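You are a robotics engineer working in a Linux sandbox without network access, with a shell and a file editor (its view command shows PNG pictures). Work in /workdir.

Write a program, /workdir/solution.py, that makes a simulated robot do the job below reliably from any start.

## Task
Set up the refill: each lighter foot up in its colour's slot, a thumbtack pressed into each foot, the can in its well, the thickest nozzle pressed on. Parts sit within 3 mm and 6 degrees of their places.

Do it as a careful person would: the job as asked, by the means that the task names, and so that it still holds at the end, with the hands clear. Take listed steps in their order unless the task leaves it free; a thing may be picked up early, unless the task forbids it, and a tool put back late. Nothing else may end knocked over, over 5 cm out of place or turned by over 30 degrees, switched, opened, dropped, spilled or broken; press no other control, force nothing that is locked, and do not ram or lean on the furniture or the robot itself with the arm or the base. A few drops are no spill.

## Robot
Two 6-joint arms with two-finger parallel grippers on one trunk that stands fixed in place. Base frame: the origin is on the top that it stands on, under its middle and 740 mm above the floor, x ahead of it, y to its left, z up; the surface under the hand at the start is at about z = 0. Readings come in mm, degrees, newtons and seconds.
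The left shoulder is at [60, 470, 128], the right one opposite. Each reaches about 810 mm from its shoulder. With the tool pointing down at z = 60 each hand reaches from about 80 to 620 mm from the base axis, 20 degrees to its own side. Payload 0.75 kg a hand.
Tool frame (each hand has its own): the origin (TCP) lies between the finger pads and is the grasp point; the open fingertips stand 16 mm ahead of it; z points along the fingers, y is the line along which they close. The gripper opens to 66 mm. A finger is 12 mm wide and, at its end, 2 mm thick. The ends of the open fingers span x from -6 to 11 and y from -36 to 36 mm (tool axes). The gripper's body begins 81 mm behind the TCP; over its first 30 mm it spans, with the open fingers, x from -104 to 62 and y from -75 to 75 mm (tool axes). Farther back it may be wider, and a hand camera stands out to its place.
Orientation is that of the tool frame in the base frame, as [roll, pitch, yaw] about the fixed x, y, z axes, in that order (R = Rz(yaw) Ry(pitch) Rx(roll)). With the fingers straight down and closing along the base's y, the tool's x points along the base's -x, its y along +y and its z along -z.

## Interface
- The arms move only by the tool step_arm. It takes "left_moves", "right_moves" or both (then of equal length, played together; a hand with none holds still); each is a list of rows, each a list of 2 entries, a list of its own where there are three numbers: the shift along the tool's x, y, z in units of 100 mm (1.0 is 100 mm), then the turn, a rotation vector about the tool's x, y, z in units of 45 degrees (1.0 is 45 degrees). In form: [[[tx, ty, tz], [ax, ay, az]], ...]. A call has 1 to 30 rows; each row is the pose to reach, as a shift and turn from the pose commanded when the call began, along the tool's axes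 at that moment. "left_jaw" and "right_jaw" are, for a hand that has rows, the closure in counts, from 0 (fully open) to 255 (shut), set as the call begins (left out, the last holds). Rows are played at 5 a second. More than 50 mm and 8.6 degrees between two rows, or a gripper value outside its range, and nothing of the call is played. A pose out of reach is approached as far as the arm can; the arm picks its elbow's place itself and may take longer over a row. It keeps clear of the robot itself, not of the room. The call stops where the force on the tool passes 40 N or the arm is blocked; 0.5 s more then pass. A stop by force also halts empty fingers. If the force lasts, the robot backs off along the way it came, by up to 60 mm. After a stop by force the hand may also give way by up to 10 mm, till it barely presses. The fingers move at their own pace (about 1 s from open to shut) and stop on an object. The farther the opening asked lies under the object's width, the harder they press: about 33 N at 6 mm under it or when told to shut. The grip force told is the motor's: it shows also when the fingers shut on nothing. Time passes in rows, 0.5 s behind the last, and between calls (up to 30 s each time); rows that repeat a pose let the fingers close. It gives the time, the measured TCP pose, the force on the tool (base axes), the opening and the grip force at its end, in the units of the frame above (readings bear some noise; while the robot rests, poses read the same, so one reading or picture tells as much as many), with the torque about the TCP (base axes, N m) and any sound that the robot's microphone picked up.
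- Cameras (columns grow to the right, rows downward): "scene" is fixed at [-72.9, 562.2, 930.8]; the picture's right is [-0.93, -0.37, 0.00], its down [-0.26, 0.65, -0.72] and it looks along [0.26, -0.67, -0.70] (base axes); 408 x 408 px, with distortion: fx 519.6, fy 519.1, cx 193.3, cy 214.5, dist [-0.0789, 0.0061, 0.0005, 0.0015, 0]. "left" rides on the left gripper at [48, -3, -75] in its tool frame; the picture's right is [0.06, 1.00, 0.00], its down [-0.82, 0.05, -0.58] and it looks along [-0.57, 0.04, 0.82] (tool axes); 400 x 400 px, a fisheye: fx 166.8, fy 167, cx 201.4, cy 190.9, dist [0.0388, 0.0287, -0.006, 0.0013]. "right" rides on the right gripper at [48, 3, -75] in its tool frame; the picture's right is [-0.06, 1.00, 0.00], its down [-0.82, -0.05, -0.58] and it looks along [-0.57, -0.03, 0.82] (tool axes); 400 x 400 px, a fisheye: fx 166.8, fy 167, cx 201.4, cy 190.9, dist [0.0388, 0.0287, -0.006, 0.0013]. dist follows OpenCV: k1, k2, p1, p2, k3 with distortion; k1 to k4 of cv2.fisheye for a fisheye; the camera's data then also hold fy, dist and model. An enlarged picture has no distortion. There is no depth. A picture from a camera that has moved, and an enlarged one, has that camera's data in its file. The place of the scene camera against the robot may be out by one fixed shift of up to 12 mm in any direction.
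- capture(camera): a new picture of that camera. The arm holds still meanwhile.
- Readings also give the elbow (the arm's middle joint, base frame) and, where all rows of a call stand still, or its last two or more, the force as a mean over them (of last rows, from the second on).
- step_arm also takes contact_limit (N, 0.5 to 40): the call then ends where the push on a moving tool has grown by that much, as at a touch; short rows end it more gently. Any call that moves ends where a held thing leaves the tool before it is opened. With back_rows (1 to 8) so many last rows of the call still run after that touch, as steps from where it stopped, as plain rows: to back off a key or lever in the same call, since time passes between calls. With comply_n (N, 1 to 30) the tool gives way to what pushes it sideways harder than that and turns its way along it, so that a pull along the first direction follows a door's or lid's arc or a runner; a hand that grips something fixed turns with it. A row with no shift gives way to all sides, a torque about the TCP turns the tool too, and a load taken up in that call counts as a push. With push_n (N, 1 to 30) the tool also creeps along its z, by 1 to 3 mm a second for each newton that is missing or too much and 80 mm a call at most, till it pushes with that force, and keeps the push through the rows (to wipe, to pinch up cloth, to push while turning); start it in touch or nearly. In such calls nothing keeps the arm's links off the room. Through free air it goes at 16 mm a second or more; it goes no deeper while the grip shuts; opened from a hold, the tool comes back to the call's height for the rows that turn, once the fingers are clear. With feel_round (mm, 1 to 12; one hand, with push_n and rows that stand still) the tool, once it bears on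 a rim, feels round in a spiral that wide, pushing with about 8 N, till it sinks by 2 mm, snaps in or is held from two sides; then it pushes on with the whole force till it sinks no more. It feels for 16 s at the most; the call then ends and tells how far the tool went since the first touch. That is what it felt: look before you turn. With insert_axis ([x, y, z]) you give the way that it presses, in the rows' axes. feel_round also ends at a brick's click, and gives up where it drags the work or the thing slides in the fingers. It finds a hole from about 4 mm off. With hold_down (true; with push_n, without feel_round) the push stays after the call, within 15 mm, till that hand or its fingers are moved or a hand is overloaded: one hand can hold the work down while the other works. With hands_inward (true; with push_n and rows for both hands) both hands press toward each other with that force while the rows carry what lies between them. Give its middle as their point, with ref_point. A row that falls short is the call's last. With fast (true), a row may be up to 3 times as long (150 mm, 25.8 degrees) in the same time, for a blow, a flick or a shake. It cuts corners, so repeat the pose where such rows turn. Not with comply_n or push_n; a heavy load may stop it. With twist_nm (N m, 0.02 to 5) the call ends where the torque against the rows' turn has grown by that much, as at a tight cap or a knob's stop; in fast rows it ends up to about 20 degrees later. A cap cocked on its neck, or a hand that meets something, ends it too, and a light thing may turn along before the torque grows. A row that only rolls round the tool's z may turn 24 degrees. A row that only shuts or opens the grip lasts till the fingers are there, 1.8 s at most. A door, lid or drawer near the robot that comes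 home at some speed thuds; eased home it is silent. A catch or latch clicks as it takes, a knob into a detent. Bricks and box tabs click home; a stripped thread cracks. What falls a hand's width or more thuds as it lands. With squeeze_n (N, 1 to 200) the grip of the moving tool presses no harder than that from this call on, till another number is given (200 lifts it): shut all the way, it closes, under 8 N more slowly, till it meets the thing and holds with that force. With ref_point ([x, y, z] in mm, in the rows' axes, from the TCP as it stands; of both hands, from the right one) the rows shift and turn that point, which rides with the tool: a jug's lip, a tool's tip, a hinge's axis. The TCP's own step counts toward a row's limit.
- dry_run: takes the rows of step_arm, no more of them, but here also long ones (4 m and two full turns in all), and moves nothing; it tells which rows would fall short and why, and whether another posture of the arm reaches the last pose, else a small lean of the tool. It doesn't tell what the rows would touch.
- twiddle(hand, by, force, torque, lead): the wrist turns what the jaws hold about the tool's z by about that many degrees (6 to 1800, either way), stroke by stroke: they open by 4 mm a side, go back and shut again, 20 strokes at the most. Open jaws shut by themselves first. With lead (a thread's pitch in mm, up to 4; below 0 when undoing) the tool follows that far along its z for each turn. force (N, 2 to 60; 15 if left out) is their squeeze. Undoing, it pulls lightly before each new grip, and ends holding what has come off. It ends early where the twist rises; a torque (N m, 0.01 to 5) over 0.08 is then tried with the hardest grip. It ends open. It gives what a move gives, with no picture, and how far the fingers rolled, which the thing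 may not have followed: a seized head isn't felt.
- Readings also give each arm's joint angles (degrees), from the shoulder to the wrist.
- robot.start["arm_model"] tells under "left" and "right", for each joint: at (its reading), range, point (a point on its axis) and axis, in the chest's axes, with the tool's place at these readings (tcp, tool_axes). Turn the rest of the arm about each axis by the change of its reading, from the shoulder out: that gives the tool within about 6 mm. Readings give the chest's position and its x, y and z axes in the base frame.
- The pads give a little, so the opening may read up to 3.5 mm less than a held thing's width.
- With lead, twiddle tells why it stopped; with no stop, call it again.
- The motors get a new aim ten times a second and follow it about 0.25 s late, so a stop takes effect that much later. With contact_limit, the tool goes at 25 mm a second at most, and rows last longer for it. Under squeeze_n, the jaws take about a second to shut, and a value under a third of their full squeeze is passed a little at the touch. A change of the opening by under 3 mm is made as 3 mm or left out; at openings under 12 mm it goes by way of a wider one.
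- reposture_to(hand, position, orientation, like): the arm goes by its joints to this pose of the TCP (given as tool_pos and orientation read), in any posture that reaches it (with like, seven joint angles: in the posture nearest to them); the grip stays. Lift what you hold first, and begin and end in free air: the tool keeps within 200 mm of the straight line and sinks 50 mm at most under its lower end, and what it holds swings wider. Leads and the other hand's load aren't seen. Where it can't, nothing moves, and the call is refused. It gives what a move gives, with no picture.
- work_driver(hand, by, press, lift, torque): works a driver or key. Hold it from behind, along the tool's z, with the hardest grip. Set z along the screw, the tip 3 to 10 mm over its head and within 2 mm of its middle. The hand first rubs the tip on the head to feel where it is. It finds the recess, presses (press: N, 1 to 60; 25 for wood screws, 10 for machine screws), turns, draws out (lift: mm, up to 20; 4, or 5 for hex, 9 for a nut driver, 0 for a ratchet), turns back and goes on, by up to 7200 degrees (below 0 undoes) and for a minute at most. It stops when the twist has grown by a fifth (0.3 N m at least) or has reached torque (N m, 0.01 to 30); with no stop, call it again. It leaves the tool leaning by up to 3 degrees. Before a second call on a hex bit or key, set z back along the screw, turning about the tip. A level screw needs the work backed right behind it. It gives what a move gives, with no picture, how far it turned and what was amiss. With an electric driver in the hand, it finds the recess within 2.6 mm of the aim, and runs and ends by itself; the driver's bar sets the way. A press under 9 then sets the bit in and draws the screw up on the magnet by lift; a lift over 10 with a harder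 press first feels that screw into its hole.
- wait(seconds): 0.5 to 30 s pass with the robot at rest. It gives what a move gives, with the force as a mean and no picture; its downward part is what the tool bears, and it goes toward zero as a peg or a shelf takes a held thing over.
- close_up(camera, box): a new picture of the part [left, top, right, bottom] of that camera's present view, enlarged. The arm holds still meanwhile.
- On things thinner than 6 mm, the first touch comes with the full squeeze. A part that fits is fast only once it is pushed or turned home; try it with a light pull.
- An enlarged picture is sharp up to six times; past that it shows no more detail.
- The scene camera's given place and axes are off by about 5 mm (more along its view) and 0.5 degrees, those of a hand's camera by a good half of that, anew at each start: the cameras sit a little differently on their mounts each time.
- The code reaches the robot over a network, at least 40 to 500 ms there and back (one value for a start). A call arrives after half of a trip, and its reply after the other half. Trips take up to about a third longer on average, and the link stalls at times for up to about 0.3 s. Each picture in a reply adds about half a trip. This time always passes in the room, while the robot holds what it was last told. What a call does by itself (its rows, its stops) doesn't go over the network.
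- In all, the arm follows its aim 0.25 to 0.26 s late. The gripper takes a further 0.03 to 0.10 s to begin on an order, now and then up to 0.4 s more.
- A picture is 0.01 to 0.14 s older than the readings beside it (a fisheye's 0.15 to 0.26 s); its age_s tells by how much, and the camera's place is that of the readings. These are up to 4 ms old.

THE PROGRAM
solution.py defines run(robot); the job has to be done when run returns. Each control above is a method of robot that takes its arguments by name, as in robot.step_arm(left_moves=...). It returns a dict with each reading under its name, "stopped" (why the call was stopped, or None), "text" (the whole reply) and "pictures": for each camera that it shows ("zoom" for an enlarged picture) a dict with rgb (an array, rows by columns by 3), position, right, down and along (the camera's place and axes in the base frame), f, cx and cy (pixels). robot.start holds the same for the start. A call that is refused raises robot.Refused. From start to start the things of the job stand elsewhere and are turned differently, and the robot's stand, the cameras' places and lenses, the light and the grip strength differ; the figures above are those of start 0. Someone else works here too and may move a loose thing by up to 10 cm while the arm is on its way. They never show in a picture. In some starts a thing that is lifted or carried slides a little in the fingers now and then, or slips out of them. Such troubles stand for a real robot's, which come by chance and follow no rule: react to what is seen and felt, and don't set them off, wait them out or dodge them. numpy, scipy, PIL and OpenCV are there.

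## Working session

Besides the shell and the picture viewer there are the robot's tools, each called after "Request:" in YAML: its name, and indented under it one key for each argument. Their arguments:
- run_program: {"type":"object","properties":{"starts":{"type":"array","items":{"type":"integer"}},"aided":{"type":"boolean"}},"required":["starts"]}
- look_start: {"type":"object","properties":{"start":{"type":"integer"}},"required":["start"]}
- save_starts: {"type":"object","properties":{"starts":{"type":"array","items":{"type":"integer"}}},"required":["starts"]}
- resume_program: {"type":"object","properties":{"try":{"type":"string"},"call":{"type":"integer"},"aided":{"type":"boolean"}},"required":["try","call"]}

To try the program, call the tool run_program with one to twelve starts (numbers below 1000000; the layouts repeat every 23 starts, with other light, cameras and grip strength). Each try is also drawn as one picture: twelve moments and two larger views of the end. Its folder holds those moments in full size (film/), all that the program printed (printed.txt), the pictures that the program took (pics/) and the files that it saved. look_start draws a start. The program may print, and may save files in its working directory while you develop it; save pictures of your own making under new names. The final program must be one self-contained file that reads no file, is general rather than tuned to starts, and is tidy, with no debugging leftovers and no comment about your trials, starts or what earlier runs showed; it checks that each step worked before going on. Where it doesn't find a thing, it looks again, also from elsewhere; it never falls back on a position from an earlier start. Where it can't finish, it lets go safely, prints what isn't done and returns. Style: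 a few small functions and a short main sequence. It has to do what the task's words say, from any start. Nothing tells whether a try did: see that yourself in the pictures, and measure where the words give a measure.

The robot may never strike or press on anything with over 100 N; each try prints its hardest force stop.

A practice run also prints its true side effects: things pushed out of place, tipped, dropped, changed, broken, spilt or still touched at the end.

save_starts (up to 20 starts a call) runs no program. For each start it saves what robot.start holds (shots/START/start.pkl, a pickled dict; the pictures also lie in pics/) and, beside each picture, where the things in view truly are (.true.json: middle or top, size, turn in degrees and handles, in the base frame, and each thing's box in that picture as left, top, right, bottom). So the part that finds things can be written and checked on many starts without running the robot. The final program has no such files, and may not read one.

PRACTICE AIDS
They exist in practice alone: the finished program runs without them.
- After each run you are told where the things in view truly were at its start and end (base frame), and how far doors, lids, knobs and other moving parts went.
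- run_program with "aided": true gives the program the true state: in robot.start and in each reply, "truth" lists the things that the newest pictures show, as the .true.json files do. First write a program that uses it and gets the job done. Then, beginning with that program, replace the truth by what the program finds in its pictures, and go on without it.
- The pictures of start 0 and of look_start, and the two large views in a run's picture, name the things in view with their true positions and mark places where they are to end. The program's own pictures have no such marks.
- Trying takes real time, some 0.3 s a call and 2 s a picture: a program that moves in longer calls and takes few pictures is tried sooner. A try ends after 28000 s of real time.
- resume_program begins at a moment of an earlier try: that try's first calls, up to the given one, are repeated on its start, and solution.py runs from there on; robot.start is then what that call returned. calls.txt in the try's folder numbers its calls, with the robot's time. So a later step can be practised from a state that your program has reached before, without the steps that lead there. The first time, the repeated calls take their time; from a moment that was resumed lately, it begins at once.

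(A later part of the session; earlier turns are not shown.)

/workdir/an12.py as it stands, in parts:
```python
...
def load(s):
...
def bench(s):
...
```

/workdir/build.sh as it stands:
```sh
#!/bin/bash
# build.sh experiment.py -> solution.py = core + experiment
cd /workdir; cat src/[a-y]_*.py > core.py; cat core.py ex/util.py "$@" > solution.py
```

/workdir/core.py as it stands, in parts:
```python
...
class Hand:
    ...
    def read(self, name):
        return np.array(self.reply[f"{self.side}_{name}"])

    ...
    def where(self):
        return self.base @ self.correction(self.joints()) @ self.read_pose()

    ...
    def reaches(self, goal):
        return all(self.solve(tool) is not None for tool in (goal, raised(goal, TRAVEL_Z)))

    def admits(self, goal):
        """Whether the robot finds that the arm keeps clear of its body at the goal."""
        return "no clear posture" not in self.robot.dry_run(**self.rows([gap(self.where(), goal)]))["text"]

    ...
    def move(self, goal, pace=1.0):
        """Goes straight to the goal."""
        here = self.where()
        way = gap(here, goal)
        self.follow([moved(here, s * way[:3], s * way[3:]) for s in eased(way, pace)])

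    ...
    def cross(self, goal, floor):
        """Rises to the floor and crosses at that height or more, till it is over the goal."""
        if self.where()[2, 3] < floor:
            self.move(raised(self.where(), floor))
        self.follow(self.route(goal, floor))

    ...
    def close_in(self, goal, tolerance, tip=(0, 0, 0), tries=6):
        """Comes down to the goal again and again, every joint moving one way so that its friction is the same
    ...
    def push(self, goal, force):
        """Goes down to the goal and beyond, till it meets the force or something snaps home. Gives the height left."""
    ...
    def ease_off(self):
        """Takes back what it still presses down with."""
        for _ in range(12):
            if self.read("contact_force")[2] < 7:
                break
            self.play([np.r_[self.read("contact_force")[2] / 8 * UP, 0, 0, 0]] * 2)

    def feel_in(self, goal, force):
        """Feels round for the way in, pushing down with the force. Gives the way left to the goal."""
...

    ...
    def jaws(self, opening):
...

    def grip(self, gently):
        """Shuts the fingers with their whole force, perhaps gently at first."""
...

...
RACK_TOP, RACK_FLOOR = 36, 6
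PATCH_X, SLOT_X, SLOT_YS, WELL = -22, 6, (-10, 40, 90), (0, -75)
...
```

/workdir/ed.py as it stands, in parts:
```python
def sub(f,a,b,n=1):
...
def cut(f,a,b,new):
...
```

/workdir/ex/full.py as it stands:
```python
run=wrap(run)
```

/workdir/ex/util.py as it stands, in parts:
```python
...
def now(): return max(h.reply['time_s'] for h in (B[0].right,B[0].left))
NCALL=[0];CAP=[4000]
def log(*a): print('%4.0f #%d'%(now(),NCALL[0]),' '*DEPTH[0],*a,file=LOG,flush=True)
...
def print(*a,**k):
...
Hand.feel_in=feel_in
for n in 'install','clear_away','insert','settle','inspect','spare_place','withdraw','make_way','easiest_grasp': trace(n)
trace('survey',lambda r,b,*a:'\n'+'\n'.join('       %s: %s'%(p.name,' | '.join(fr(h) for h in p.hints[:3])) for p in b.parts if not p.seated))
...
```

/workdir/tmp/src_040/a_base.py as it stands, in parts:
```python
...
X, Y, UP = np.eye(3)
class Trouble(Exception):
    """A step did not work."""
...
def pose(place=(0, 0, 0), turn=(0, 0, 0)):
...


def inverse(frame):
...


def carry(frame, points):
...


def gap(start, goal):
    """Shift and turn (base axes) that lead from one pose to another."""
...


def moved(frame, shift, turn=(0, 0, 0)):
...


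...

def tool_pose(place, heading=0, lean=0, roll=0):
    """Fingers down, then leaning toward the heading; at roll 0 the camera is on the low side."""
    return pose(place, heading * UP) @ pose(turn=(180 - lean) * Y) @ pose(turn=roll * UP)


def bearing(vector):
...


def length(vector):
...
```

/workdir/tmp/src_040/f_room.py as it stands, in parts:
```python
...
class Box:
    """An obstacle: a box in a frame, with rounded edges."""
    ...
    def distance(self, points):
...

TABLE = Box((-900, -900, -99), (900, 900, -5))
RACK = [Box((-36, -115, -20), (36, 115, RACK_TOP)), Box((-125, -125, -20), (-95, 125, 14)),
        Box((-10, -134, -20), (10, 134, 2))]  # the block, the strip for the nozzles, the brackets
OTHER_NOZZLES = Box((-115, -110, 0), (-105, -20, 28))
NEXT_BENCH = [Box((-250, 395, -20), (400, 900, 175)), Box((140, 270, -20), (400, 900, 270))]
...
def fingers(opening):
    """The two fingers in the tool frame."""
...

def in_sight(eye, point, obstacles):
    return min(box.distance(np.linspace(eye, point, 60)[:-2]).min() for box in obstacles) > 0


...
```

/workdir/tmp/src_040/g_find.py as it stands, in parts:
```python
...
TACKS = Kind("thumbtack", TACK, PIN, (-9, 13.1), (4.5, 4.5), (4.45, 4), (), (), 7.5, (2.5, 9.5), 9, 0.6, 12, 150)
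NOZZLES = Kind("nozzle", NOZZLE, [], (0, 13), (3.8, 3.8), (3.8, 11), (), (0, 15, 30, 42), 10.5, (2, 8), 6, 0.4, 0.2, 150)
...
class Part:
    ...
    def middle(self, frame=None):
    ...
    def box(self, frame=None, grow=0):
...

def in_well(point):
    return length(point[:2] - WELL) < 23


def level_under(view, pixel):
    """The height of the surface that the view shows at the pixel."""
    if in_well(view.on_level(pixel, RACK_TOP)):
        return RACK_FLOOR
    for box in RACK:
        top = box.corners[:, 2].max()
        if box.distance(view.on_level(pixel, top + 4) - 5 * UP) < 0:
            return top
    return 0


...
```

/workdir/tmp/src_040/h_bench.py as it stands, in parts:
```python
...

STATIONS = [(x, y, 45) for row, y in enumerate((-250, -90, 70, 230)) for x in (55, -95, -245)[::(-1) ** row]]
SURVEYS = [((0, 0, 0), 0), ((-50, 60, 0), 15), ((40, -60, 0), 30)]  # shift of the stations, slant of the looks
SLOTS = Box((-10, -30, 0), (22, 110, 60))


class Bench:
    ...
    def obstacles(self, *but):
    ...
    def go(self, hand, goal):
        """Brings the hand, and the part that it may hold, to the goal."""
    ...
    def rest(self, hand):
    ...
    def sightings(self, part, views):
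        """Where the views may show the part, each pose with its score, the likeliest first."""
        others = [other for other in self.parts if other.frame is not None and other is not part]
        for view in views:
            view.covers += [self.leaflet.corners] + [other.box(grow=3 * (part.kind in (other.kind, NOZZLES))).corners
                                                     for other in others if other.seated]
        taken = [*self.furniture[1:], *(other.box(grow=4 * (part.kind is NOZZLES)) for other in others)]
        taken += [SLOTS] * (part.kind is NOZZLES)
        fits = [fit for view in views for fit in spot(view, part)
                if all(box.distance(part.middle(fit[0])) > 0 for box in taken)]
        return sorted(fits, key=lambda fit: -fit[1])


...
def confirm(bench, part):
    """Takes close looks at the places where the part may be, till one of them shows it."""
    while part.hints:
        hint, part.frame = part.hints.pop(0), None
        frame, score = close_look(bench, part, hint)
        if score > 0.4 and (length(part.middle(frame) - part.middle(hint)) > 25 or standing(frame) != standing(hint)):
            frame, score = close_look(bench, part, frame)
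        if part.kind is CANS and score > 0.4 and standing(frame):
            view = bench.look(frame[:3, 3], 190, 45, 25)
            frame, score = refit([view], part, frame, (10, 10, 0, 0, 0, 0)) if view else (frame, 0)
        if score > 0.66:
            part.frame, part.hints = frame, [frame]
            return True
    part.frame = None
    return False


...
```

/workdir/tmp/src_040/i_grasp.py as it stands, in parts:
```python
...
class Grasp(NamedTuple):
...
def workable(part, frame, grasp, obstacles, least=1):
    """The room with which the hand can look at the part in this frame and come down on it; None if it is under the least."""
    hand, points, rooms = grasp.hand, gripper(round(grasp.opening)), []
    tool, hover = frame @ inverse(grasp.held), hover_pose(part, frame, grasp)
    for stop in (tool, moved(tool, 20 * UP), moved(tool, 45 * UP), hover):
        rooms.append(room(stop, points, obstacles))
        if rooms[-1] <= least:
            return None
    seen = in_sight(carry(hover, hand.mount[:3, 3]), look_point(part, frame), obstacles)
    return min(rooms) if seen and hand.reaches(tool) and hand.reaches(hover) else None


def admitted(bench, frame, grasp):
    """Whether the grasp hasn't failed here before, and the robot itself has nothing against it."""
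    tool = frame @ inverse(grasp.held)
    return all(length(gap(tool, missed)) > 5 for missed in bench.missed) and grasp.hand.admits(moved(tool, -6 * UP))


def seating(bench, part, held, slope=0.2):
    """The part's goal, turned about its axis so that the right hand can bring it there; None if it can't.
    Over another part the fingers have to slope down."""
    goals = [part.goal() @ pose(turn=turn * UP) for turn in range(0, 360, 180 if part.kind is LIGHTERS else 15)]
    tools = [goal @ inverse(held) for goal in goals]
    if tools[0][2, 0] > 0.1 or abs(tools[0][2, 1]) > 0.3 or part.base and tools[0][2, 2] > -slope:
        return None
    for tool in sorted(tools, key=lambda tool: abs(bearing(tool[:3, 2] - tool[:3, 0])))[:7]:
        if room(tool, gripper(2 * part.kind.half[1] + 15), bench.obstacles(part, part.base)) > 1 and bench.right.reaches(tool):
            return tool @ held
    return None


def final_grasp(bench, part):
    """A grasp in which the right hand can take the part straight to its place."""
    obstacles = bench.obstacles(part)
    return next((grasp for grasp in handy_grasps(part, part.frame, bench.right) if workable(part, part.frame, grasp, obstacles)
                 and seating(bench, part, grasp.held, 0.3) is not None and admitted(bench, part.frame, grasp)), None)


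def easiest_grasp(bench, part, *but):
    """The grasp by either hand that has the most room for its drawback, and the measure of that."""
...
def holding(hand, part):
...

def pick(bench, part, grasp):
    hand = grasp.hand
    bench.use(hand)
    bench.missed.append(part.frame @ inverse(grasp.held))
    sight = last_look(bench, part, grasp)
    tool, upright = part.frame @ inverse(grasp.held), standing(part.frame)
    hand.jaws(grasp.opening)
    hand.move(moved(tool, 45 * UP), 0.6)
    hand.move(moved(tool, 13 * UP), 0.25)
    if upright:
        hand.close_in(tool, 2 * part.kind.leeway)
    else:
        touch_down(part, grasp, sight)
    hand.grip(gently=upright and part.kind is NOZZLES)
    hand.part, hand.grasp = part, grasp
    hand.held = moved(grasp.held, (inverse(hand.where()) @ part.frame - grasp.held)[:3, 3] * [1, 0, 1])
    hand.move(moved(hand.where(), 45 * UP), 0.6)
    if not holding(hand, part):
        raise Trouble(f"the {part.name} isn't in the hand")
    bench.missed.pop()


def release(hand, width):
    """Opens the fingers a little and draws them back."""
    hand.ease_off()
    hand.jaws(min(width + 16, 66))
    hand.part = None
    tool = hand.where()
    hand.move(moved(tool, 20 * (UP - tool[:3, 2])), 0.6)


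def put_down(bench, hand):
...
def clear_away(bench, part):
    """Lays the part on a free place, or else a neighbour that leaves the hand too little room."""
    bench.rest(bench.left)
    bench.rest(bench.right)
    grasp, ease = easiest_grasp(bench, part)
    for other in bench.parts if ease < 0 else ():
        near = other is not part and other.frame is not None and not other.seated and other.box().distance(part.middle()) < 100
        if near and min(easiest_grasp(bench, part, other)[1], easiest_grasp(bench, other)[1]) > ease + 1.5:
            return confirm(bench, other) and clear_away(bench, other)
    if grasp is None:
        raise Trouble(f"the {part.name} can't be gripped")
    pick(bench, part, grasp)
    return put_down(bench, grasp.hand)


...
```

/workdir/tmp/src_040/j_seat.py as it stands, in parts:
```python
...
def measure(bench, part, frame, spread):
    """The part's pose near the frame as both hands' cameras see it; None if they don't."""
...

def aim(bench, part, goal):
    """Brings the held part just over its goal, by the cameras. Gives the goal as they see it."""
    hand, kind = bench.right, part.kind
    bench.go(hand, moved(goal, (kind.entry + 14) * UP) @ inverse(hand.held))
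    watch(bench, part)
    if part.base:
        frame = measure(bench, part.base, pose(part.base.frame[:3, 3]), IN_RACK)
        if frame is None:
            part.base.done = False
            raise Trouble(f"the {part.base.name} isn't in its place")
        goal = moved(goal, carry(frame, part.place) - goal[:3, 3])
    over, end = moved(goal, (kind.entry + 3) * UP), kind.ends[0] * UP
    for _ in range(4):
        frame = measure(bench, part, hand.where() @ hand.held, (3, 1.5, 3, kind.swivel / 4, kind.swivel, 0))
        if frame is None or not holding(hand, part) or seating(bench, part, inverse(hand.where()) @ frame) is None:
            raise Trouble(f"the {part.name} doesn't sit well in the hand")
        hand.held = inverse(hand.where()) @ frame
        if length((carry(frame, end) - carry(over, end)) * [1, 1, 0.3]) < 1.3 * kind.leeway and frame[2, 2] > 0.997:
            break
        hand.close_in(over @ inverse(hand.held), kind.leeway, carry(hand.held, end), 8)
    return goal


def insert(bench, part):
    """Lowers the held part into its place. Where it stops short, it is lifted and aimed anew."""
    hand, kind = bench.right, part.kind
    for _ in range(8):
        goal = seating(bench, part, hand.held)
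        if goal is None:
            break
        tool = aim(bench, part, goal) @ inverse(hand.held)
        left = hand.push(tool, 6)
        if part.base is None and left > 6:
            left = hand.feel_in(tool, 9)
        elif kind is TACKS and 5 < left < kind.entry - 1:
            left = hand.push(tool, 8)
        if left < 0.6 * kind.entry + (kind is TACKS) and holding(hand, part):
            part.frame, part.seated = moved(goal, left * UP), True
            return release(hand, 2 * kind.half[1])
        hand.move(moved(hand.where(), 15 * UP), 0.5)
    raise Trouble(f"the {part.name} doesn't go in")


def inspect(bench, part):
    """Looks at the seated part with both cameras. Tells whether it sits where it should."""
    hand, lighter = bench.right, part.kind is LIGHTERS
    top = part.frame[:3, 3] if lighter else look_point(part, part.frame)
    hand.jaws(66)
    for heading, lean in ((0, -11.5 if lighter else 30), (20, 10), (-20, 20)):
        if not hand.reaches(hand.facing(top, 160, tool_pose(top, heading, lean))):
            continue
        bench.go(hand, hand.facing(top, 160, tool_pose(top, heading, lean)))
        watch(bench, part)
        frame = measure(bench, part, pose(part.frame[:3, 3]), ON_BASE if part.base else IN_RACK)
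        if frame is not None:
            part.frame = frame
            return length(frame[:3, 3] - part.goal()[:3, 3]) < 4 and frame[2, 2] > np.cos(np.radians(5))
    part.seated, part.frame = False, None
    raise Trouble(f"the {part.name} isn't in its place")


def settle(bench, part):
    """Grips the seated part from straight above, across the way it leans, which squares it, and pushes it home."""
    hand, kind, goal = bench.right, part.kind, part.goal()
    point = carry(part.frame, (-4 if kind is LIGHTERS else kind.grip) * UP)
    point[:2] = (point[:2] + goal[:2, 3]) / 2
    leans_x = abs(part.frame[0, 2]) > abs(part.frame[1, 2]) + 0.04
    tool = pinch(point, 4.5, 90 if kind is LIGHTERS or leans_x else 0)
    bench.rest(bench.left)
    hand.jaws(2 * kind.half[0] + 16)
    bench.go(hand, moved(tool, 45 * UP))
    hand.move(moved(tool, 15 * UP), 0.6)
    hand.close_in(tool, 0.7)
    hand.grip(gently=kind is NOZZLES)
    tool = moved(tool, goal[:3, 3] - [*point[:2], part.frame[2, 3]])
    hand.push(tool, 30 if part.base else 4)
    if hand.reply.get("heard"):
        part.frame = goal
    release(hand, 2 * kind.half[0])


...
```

```bash
cd /workdir; cat > e1.py <<'E'
from ed import *
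# slanted approach
sub('a_base.py','''def tool_pose(''','''def backed(tool, distance):
    """The tool drawn back, midway between straight up and along its fingers."""
    return moved(tool, distance * (UP - tool[:3, 2]) / 2)


def tool_pose(''')
sub('i_grasp.py','for stop in (tool, moved(tool, 20 * UP), moved(tool, 45 * UP), hover):','for stop in (tool, backed(tool, 20), backed(tool, 45), hover):')
sub('i_grasp.py','''    hand.move(moved(tool, 45 * UP), 0.6)
    hand.move(moved(tool, 13 * UP), 0.25)
''','''    hand.move(backed(tool, 45), 0.6)
    hand.move(backed(tool, 13), 0.25)
''')
sub('i_grasp.py','''    hand.part, hand.grasp = part, grasp
    hand.held = moved(grasp.held, (inverse(hand.where()) @ part.frame - grasp.held)[:3, 3] * [1, 0, 1])
    hand.move(moved(hand.where(), 45 * UP), 0.6)
    if not holding(hand, part):
        raise Trouble(f"the {part.name} isn't in the hand")
    bench.missed.pop()
''','''    lift(part, grasp)
    bench.missed.pop()


def fish(bench, part):
    """Takes the part by its head from the well's floor. The fingers get that deep only by sliding down the rim as they shut."""
    hand, mouth = bench.right, np.array([*WELL, RACK_TOP - 3])
    slant = 1.5 * np.cross(carry(part.frame, (part.kind.ends[1] - 2) * UP) - mouth, UP)
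    tool = moved(tool_pose(mouth, (bearing(part.frame[:3, 2]) + 90) % 180 - 90), 0, slant) @ pose((-3.5, 0, 7))
    hand.jaws(18)
    bench.go(hand, moved(tool, 45 * UP))
    hand.close_in(moved(tool, 14 * UP), 0.5)
    for opening in (18, 14.6, 11.2, 7.8):
        hand.jaws(opening)
        hand.push(moved(hand.where(), -6 * UP), 9)
    hand.grip(gently=False)
    hand.ease_off()
    lift(part, Grasp(hand, inverse(tool) @ part.frame, 18))
''')
sub('i_grasp.py','''def pick(bench, part, grasp):''','''def lift(part, grasp):
    hand = grasp.hand
    hand.part, hand.grasp = part, grasp
    hand.held = moved(grasp.held, (inverse(hand.where()) @ part.frame - grasp.held)[:3, 3] * [1, 0, 1])
    hand.move(backed(hand.where(), 48), 0.5)
    if not holding(hand, part):
        raise Trouble(f"the {part.name} isn't in the hand")


def pick(bench, part, grasp):''')
sub('i_grasp.py','''    tool = hand.where()
    hand.move(moved(tool, 20 * (UP - tool[:3, 2])), 0.6)
''','''    hand.move(backed(hand.where(), 40), 0.6)
''')
sub('i_grasp.py','''    bench.rest(bench.right)
    grasp, ease = easiest_grasp(bench, part)
''','''    if part.kind is TACKS and in_well(part.middle()):
        fish(bench, part)
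        return put_down(bench, bench.right)
    bench.rest(bench.right)
    grasp, ease = easiest_grasp(bench, part)
''')
# brackets
sub('f_room.py','''RACK = [Box((-36, -115, -20), (36, 115, RACK_TOP)), Box((-125, -125, -20), (-95, 125, 14)),
        Box((-10, -134, -20), (10, 134, 2))]  # the block, the strip for the nozzles, the brackets
''','''RACK = [Box((-36, -115, -20), (36, 115, RACK_TOP)), Box((-125, -125, -20), (-95, 125, 14))]  # its block, its strip for the nozzles
BRACKETS = Box((-10, -134, -20), (10, 134, 2))
''')
sub('g_find.py','    for box in RACK:\n','    for box in (*RACK, BRACKETS):\n')
sub('i_grasp.py','''def admitted(bench, frame, grasp):
    """Whether the grasp hasn't failed here before, and the robot itself has nothing against it."""
    tool = frame @ inverse(grasp.held)
    return all(length(gap(tool, missed)) > 5 for missed in bench.missed) and grasp.hand.admits(moved(tool, -6 * UP))
''','''def catches(tool, opening):
    """Whether the fingertips would come down beside a bracket and shut against it."""
    tips = carry(tool, [[(x, y, 16.7) for x in (-1.2, 3.8, 8.9)] for y in np.linspace(-0.5, 0.5, 9) * opening])
    inside = np.where(tips[..., 2] < 3.5, -BRACKETS.distance(tips * [1, 1, 0] - 9 * UP), -9)
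    return inside.max() > -1.5 and inside[[0, -1]].max() < 2


def admitted(bench, frame, grasp):
    """Whether the grasp is free to shut, hasn't failed here before, and the robot itself has nothing against it."""
    tool = frame @ inverse(grasp.held)
    return (not catches(tool, grasp.opening) and all(length(gap(tool, missed)) > 5 for missed in bench.missed)
            and grasp.hand.admits(moved(tool, -6 * UP)))
''')
# the well
sub('g_find.py','''def in_well(point):
    return length(point[:2] - WELL) < 23


''','')
sub('f_room.py','''def in_sight(eye, point, obstacles):
    return min(box.distance(np.linspace(eye, point, 60)[:-2]).min() for box in obstacles) > 0
''','''def in_well(points):
    return length(points[..., :2] - WELL) < 23


def in_sight(eye, point, obstacles):
    ray = np.linspace(eye, point, 60)[:-2]
    blocked = np.any([box.distance(ray) < 0 for box in obstacles], 0)
    return not np.any(blocked & ~(in_well(point) & (length(ray[:, :2] - point[:2]) < 6)))
''')
sub('h_bench.py','''STATIONS = [(x, y, 45) for row, y in enumerate((-250, -90, 70, 230)) for x in (55, -95, -245)[::(-1) ** row]]
''','''STATIONS = [(*WELL, 45)] + [(x, y, 45) for row, y in enumerate((-250, -90, 70, 230)) for x in (55, -95, -245)[::(-1) ** row]]
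''')
sub('h_bench.py','''SLOTS = Box((-10, -30, 0), (22, 110, 60))
''','''SLOTS = Box((-10, -30, 0), (22, 110, 60))
HOLES = [SLOTS, Box((-21, -96, 0), (21, -54, 30))]  # their shadows look like the nozzle
''')
sub('h_bench.py','taken += [SLOTS] * (part.kind is NOZZLES)','taken += HOLES * (part.kind is NOZZLES)')
sub('h_bench.py','        if score > 0.66:\n','        if score > (0.5 if in_well(part.middle(frame)) else 0.66):\n')
# seating reserve
sub('i_grasp.py','''def seating(bench, part, held, slope=0.2):
    """The part's goal, turned about its axis so that the right hand can bring it there; None if it can't.
    Over another part the fingers have to slope down."""''','''def seating(bench, part, held, slope=0.2, spare=-2):
    """The part's goal, turned about its axis so that the right hand can bring it there with room to spare; else None.
    Over another part the fingers have to slope down."""''')
sub('i_grasp.py','bench.obstacles(part, part.base)) > 1 and bench.right.reaches(tool)','bench.obstacles(part, part.base)) > spare and bench.right.reaches(tool)')
sub('i_grasp.py','seating(bench, part, grasp.held, 0.3)','seating(bench, part, grasp.held, 0.3, 1)')
# insert: nudges, look before letting go
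sub('j_seat.py','''def aim(bench, part, goal):
    """Brings the held part just over its goal, by the cameras. Gives the goal as they see it."""
''','''def held_part(bench, part):
    """The pose of the part in the right hand as the cameras see it; None if it isn't there as it should be."""
    hand, swivel = bench.right, part.kind.swivel
    frame = measure(bench, part, hand.where() @ hand.held, (3, 1.5, 3, swivel / 4, swivel, 0))
    return frame if holding(hand, part) else None


def aim(bench, part, goal, nudge):
    """Brings the held part just over its goal, by the cameras. Gives the goal as they see it, shifted by the nudge."""
''')
sub('j_seat.py','''    over, end = moved(goal, (kind.entry + 3) * UP), kind.ends[0] * UP
    for _ in range(4):
        frame = measure(bench, part, hand.where() @ hand.held, (3, 1.5, 3, kind.swivel / 4, kind.swivel, 0))
        if frame is None or not holding(hand, part) or seating(bench, part, inverse(hand.where()) @ frame) is None:
''','''    over, end = moved(goal, nudge + (kind.entry + 3) * UP), kind.ends[0] * UP
    for _ in range(4):
        frame = held_part(bench, part)
        if frame is None or seating(bench, part, inverse(hand.where()) @ frame) is None:
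''')
sub('j_seat.py','''carry(hand.held, end), 8)
    return goal
''','''carry(hand.held, end), 8)
    return moved(goal, nudge)
''')
cut('j_seat.py','def insert(bench, part):','def inspect(','''def entered(bench, part, left):
    """Whether the held part, so much short of its goal, is far enough in to be let go."""
    if left > 0.6 * part.kind.entry + (part.kind is TACKS) or not holding(bench.right, part):
        return False
    frame = held_part(bench, part) if part.base else np.eye(4)
    return frame is not None and frame[2, 2] > 0.9


def insert(bench, part):
    """Lowers the held part into its place. Where it stops short, it is lifted and aimed anew, in time a little aside."""
    hand, kind = bench.right, part.kind
    for attempt in range(8):
        goal = seating(bench, part, hand.held)
        if goal is None:
            break
        nudge = carry(pose(turn=90 * attempt * UP), (attempt > 1) * 1.5 * kind.leeway * X)
        tool = aim(bench, part, goal, nudge) @ inverse(hand.held)
        left = hand.push(tool, 6)
        if part.base is None and left > 6:
            left = hand.feel_in(tool, 9)
        elif kind is TACKS and 5 < left < kind.entry - 1:
            left = hand.push(tool, 8)
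        if entered(bench, part, left):
            part.frame, part.seated = moved(goal, left * UP), True
            return release(hand, 2 * kind.half[1])
        hand.move(moved(hand.where(), 15 * UP), 0.5)
    raise Trouble(f"the {part.name} doesn't go in")


''')
sub('j_seat.py','''def settle(bench, part):''','''def take_hold(hand, kind, tool):
    """Grips a seated part. The nozzle has to be held above its collar, for the fingers to bear on that."""
    for rise in (1.5, 4, 6.5) if kind is NOZZLES else (0,):
        hand.jaws(2 * kind.half[0] + 16)
        hand.close_in(moved(tool, rise * UP), 0.7)
        hand.grip(gently=kind is NOZZLES)
        if hand.read("width") < 5.5:
            break


def settle(bench, part):''')
sub('j_seat.py','''    hand.close_in(tool, 0.7)
    hand.grip(gently=kind is NOZZLES)
    tool = moved''','''    take_hold(hand, kind, tool)
    tool = moved''')
E
cat ed.py; python e1.py && ./build.sh ex/full.py && sed -n '/^def entered/,/^def inspect/p' src/j_seat.py | head -5; cat mock.py | head -80
```

```text
def sub(f,a,b,n=1):
    f='/workdir/'+(f if '/' in f else 'src/'+f);s=open(f).read();assert a in s,(f,a);open(f,'w').write(s.replace(a,b,n))
def cut(f,a,b,new):
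    f='/workdir/'+(f if '/' in f else 'src/'+f);s=open(f).read();i=s.index(a);j=s.index(b,i+1) if b else len(s);open(f,'w').write(s[:i]+new+s[j:])
def entered(bench, part, left):
    """Whether the held part, so much short of its goal, is far enough in to be let go."""
    if left > 0.6 * part.kind.entry + (part.kind is TACKS) or not holding(bench.right, part):
        return False
    frame = held_part(bench, part) if part.base else np.eye(4)
# smoke test of the control flow on an ideal kinematic robot: mock.py LAYOUT [seed for mishaps]
import sys,os,pickle,types,numpy as np,random
D='/workdir/tmp/mock'+sys.argv[1];os.makedirs(D,exist_ok=True);os.chdir(D);sys.path.insert(0,'/workdir')
s=int(sys.argv[1]);rnd=random.Random(int(sys.argv[2])) if len(sys.argv)>2 else None
src=open('/workdir/solution.py').read();i=src.find('# ---- dev harness');core,har=(src[:i],src[i:]) if i>0 else (src,'')
G={'__name__':'sol'};exec(compile(core,'solution.py','exec'),G);globals().update({k:v for k,v in G.items() if k[0]!='_'})
S=pickle.load(open(f'/workdir/shots/{s}/start.pkl','rb'));P,furn,leaf=pickle.load(open(f'/workdir/cache/layout{s%23}.pkl','rb'))
W=[dict(colour=c,frame=f) for c,f in P if f is not None];HS={};HELD={}
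class Robot:
    start=S;Refused=type('Refused',(Exception,),{});state={k:v for k,v in S.items() if k!='pictures'}
    def wait(r,seconds): r.state=dict(r.state,time_s=r.state['time_s']+seconds,stopped=None,heard=None);return r.state
    def dry_run(r,**k): return {'text':'ok'}
    def step_arm(r,**k):
        side='left' if 'left_moves' in k else 'right';h=HS[side];rows=k[side+'_moves'];assert 0<len(rows)<=30
        d=np.diff(np.r_[np.zeros((1,2,3)),rows],axis=0);assert length(d[:,0]).max()<.5 and length(d[:,1]).max()*45<8.9,(length(d[:,0]).max(),length(d[:,1]).max()*45)
        T=h.read_pose()@pose(np.multiply(rows[-1][0],100),np.multiply(rows[-1][1],45));st=dict(r.state,stopped=None,heard=None);st['time_s']+=.5+len(rows)/5
        q=h.solve(h.base@T,-25);st[side+'_contact_force']=[0,0,0.]
        if q is not None: st[side+'_joint angles']=np.insert(q,2,0).tolist()
        st[side+'_tool_pos']=T[:3,3].tolist();st[side+'_orientation']=Rotation.from_matrix(T[:3,:3]).as_euler('xyz',True).tolist();T=h.base@T
        if carry(T,np.vstack(fingers(20)))[:,2].min()<.2: st[side+'_contact_force']=[0,0,6.]
        if side in HELD:
            w,held=HELD[side];w['frame']=T@held;z=w['frame'][2,3];home=next((p for p in B0[0].parts if p.colour==w['colour'] and length(p.goal()[:2,3]-w['frame'][:2,3])<3),None) if standing(w['frame']) and w['frame'][0,3]>-9 and abs(w['frame'][1,3])<99 else None
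            if home and z<home.goal()[2,3]+.8: st[side+'_contact_force']=[0,0,6.5 if k.get('squeeze_n') else 40];st['heard']='snap';w['frame'][2,3]=home.goal()[2,3];HELD[side]=(dict(w),held)
            if rnd and rnd.random()<.02 and not home and z>100 and w['colour'] in('green','black'):
                w['frame']=lying((*(T[:2,3]+[rnd.gauss(0,40),rnd.gauss(0,40)]),4.45),rnd.uniform(0,360),4) if rnd.random()<.6 or w['colour']=='black' else pose((-60,T[1,3],13.1),180*X)
                if RACK[0].distance(w['frame'][:3,3])<3: w['frame'][2,3]+=36
                del HELD[side];st['stopped']='the held thing left the tool';st[side+'_width']=0.
        j=k.get(side+'_jaw')
        if j==255:
            w=min(W,key=lambda w:length(w['frame'][:3,3]-T[:3,3])*(.3 if w['colour'] not in('green','black') else 1)+50*(w['colour']!=WANT[0]));HELD[side]=w,inverse(T)@w['frame'];st[side+'_width']={'green':7.5,'black':4,'blue':38}.get(w['colour'],24)
        elif j is not None:
            st[side+'_width']=66*(1-j/255);w=HELD.pop(side,[None])[0]
            if w and -.95<w['frame'][2,2]<.7: w['frame']=lying((*w['frame'][:2,3],{'green':4.45,'black':3.8,'blue':19.6}.get(w['colour'],6.9)),bearing(-w['frame'][:3,2]))
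        r.state=st;return st
WANT=[None];B0=[None]
def look(h,point,radius):
    v=View(dict(rgb=np.zeros((40,40,3),np.uint8),f=40,cx=20,cy=20),h.where()@h.seat());v.grey=np.ones(3);v.scale=1;v.point,v.radius=point,radius;return v
def spot(v,p): return [(w['frame'].copy(),.9) for w in W if w['colour']==p.colour and length((p.middle(w['frame'])-v.point)[:2])<v.radius and not(standing(w['frame']) and w['frame'][2,3]>80 and RACK[0].distance(w['frame'][:3,3]*[1,1,0])<0)]
def refit(views,p,f,spread):
    WANT[0]=p.colour;w=min((w for w in W if w['colour']==p.colour),key=lambda w:length(w['frame'][:3,3]-f[:3,3]));F=w['frame'].copy()
    if abs(F[2,2])>.7: F=moved(f,F[:3,3]-f[:3,3])
    return F,.9*(length(F[:3,3]-f[:3,3])<12)
init=Bench.__init__
def binit(b,r):
    init(b,r);B0[0]=b;HS.update(left=b.left,right=b.right)
def learn(h):
    key='_'.join(str(x) for x in S['pictures']['right']['position']);h.base=pickle.load(open(f'/workdir/cache/{h.side}_{key}.pkl','rb'))[1];h.grey=np.ones(3)
Bench.__init__=binit;Hand.look=look;Hand.correction=lambda *a:np.eye(4)
G.update(spot=spot,refit=refit,find_leaflet=lambda v:leaf,find_clutter=lambda *a:furn[15:],slot_colours=lambda v:[c for c,f in P[:3]],learn_arm=learn)
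exec(compile('\n'*core.count('\n')+har,'solution.py','exec'),G);G['note']=lambda *a:None;G.get('CAP',[0])[0]=9000
G['run'](Robot())
if har: os.system("grep -E 'PRINT|end real|Error' log.txt | cut -c1-140 | tail -12")
```

```bash
cd /workdir; cat an16.py; ls cache/layout*; (timeout 560 python an16.py 9 19 2>&1 | cut -c1-200 | tail -40)
```

```text
from an12 import *
def layout(s):
    b=bench(s);P,b.furniture,b.leaflet=pickle.load(open(f'cache/layout{s}.pkl','rb'))
    for p,(c,f) in zip(b.parts,P): p.colour,p.frame=c,f
    return b
def gtxt(p,g):
    if g is None: return 'NONE'
    T=p.frame@inverse(g.held);return '%s l%d h%d %s t%d o%d'%(g.hand.side[0].upper(),np.degrees(np.arccos(np.clip(-T[2,2],-1,1)))+.5,bearing(T[:3,2]-1e-3*T[:3,0]),'r0' if T[2,0]<0 else 'r180',np.degrees(np.arcsin(T[2,1])),g.opening)
def clear(b,p,o):
    t=time.time();g,e=easiest_grasp(b,p);s='%s%s'%(p.kind.name[:3],p.middle()[:2].astype(int))
    if e<1: o.append('%s %.1f %s %.0fs'%(s,e,gtxt(p,g),time.time()-t))
    if g is None: return False
    f=spare_place(b,p,g)
    if f is p.frame: o.append(s+' NOPLACE');return False
    p.frame=f;return True
if __name__=='__main__':
  for s in map(int,sys.argv[1:]):
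    t=time.time();b=layout(s);o=[];n=0
    if WORK_ZONE.distance(b.can.middle())<0: clear(b,b.can,o);n+=1
    for p in (*b.tacks,b.nozzle):
        if p.frame is not None and SLOTS.distance(p.middle())<85 and not in_well(p.middle()): clear(b,p,o);n+=1
    for p in b.parts:
        if p.frame is None or in_well(p.middle()): continue
        for k in range(4):
            if final_grasp(b,p): break
            n+=1
            if not clear(b,p,o): break
        if k>1: o.append('%s x%d'%(p.kind.name[:3],k))
        p.frame=p.goal();p.seated=True
    print(s,'%.0fs n%d'%(time.time()-t,n),' | '.join(o).replace('[ ','[').replace('  ',' '),flush=True)
cache/layout0.pkl
cache/layout1.pkl
cache/layout10.pkl
cache/layout11.pkl
cache/layout12.pkl
cache/layout13.pkl
cache/layout14.pkl
cache/layout15.pkl
cache/layout16.pkl
cache/layout17.pkl
cache/layout18.pkl
cache/layout19.pkl
cache/layout2.pkl
cache/layout3.pkl
cache/layout4.pkl
cache/layout5.pkl
cache/layout6.pkl
cache/layout7.pkl
cache/layout8.pkl
cache/layout9.pkl
9 105s n8 thu[-42 72] -5.4 R l23 h-2 r0 t0 o37 40s | noz[ 4 117] -6.7 L l23 h-87 r180 t0 o21 38s
19 11s n5 
```

```bash
cd /workdir; (timeout 570 python an16.py 0 1 2 3 4 5 6 7 8 2>&1 | cut -c1-250) & (timeout 570 python an16.py 10 11 12 13 14 15 16 17 18 2>&1 | cut -c1-250); wait
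```

```text
0 10s n5 
1 10s n5 
2 3s n4 
3 15s n6 
4 14s n6 
5 8s n5 
6 13s n3 
7 4s n3 
8 9s n6 
10 6s n3 
11 8s n5 
12 9s n5 
13 37s n7 noz[47 67] -6.4 R l8 h-176 r0 t0 o28 29s
14 14s n4 
15 13s n5 
16 49s n7 noz[-36 -47] -5.6 R l23 h0 r180 t0 o29 32s
17 10s n5 
18 3s n5 
```

```bash
cd /workdir; python - <<'E'
import pickle,sys
sys.path.insert(0,'.')
from core import *
import __main__,core
for k in ('Box',): setattr(__main__,k,getattr(core,k))
P,f,l=pickle.load(open('cache/layout6.pkl','rb'))
print([(c,None if F is None else F[:3,3].round()) for c,F in P])
E
(timeout 500 python mock.py 6 2>&1 | tail -8) & (timeout 500 python mock.py 19 3 2>&1 | tail -12); wait
```

```text
[('purple', array([  75., -197.,    7.])), ('yellow', array([-133., -269.,    7.])), ('red', array([   9., -308.,    7.])), ('green', array([102.,  50.,   4.])), ('green', array([ 64., 189.,   4.])), ('green', array([-11., -75.,  10.])), ('blue', array([-267.,  131.,  127.])), ('black', array([-112.,  192.,   -0.]))]
1492 #1099  PRINT The refill is set up.
1492 #1099  end real 67 cpu 68
1478 #1086  PRINT The refill is set up.
1478 #1086  end real 70 cpu 70
```

```bash
cd /workdir; sed -i "s/^for n in 'install','clear_away'/for n in 'fish','entered','install','clear_away'/" ex/util.py; sed -i 's/CAP=\[4000\]/CAP=[5000]/' ex/util.py; ./build.sh ex/full.py; rm -rf tmp/src_044; cp -r src tmp/src_044
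```

```text
(no output)
```

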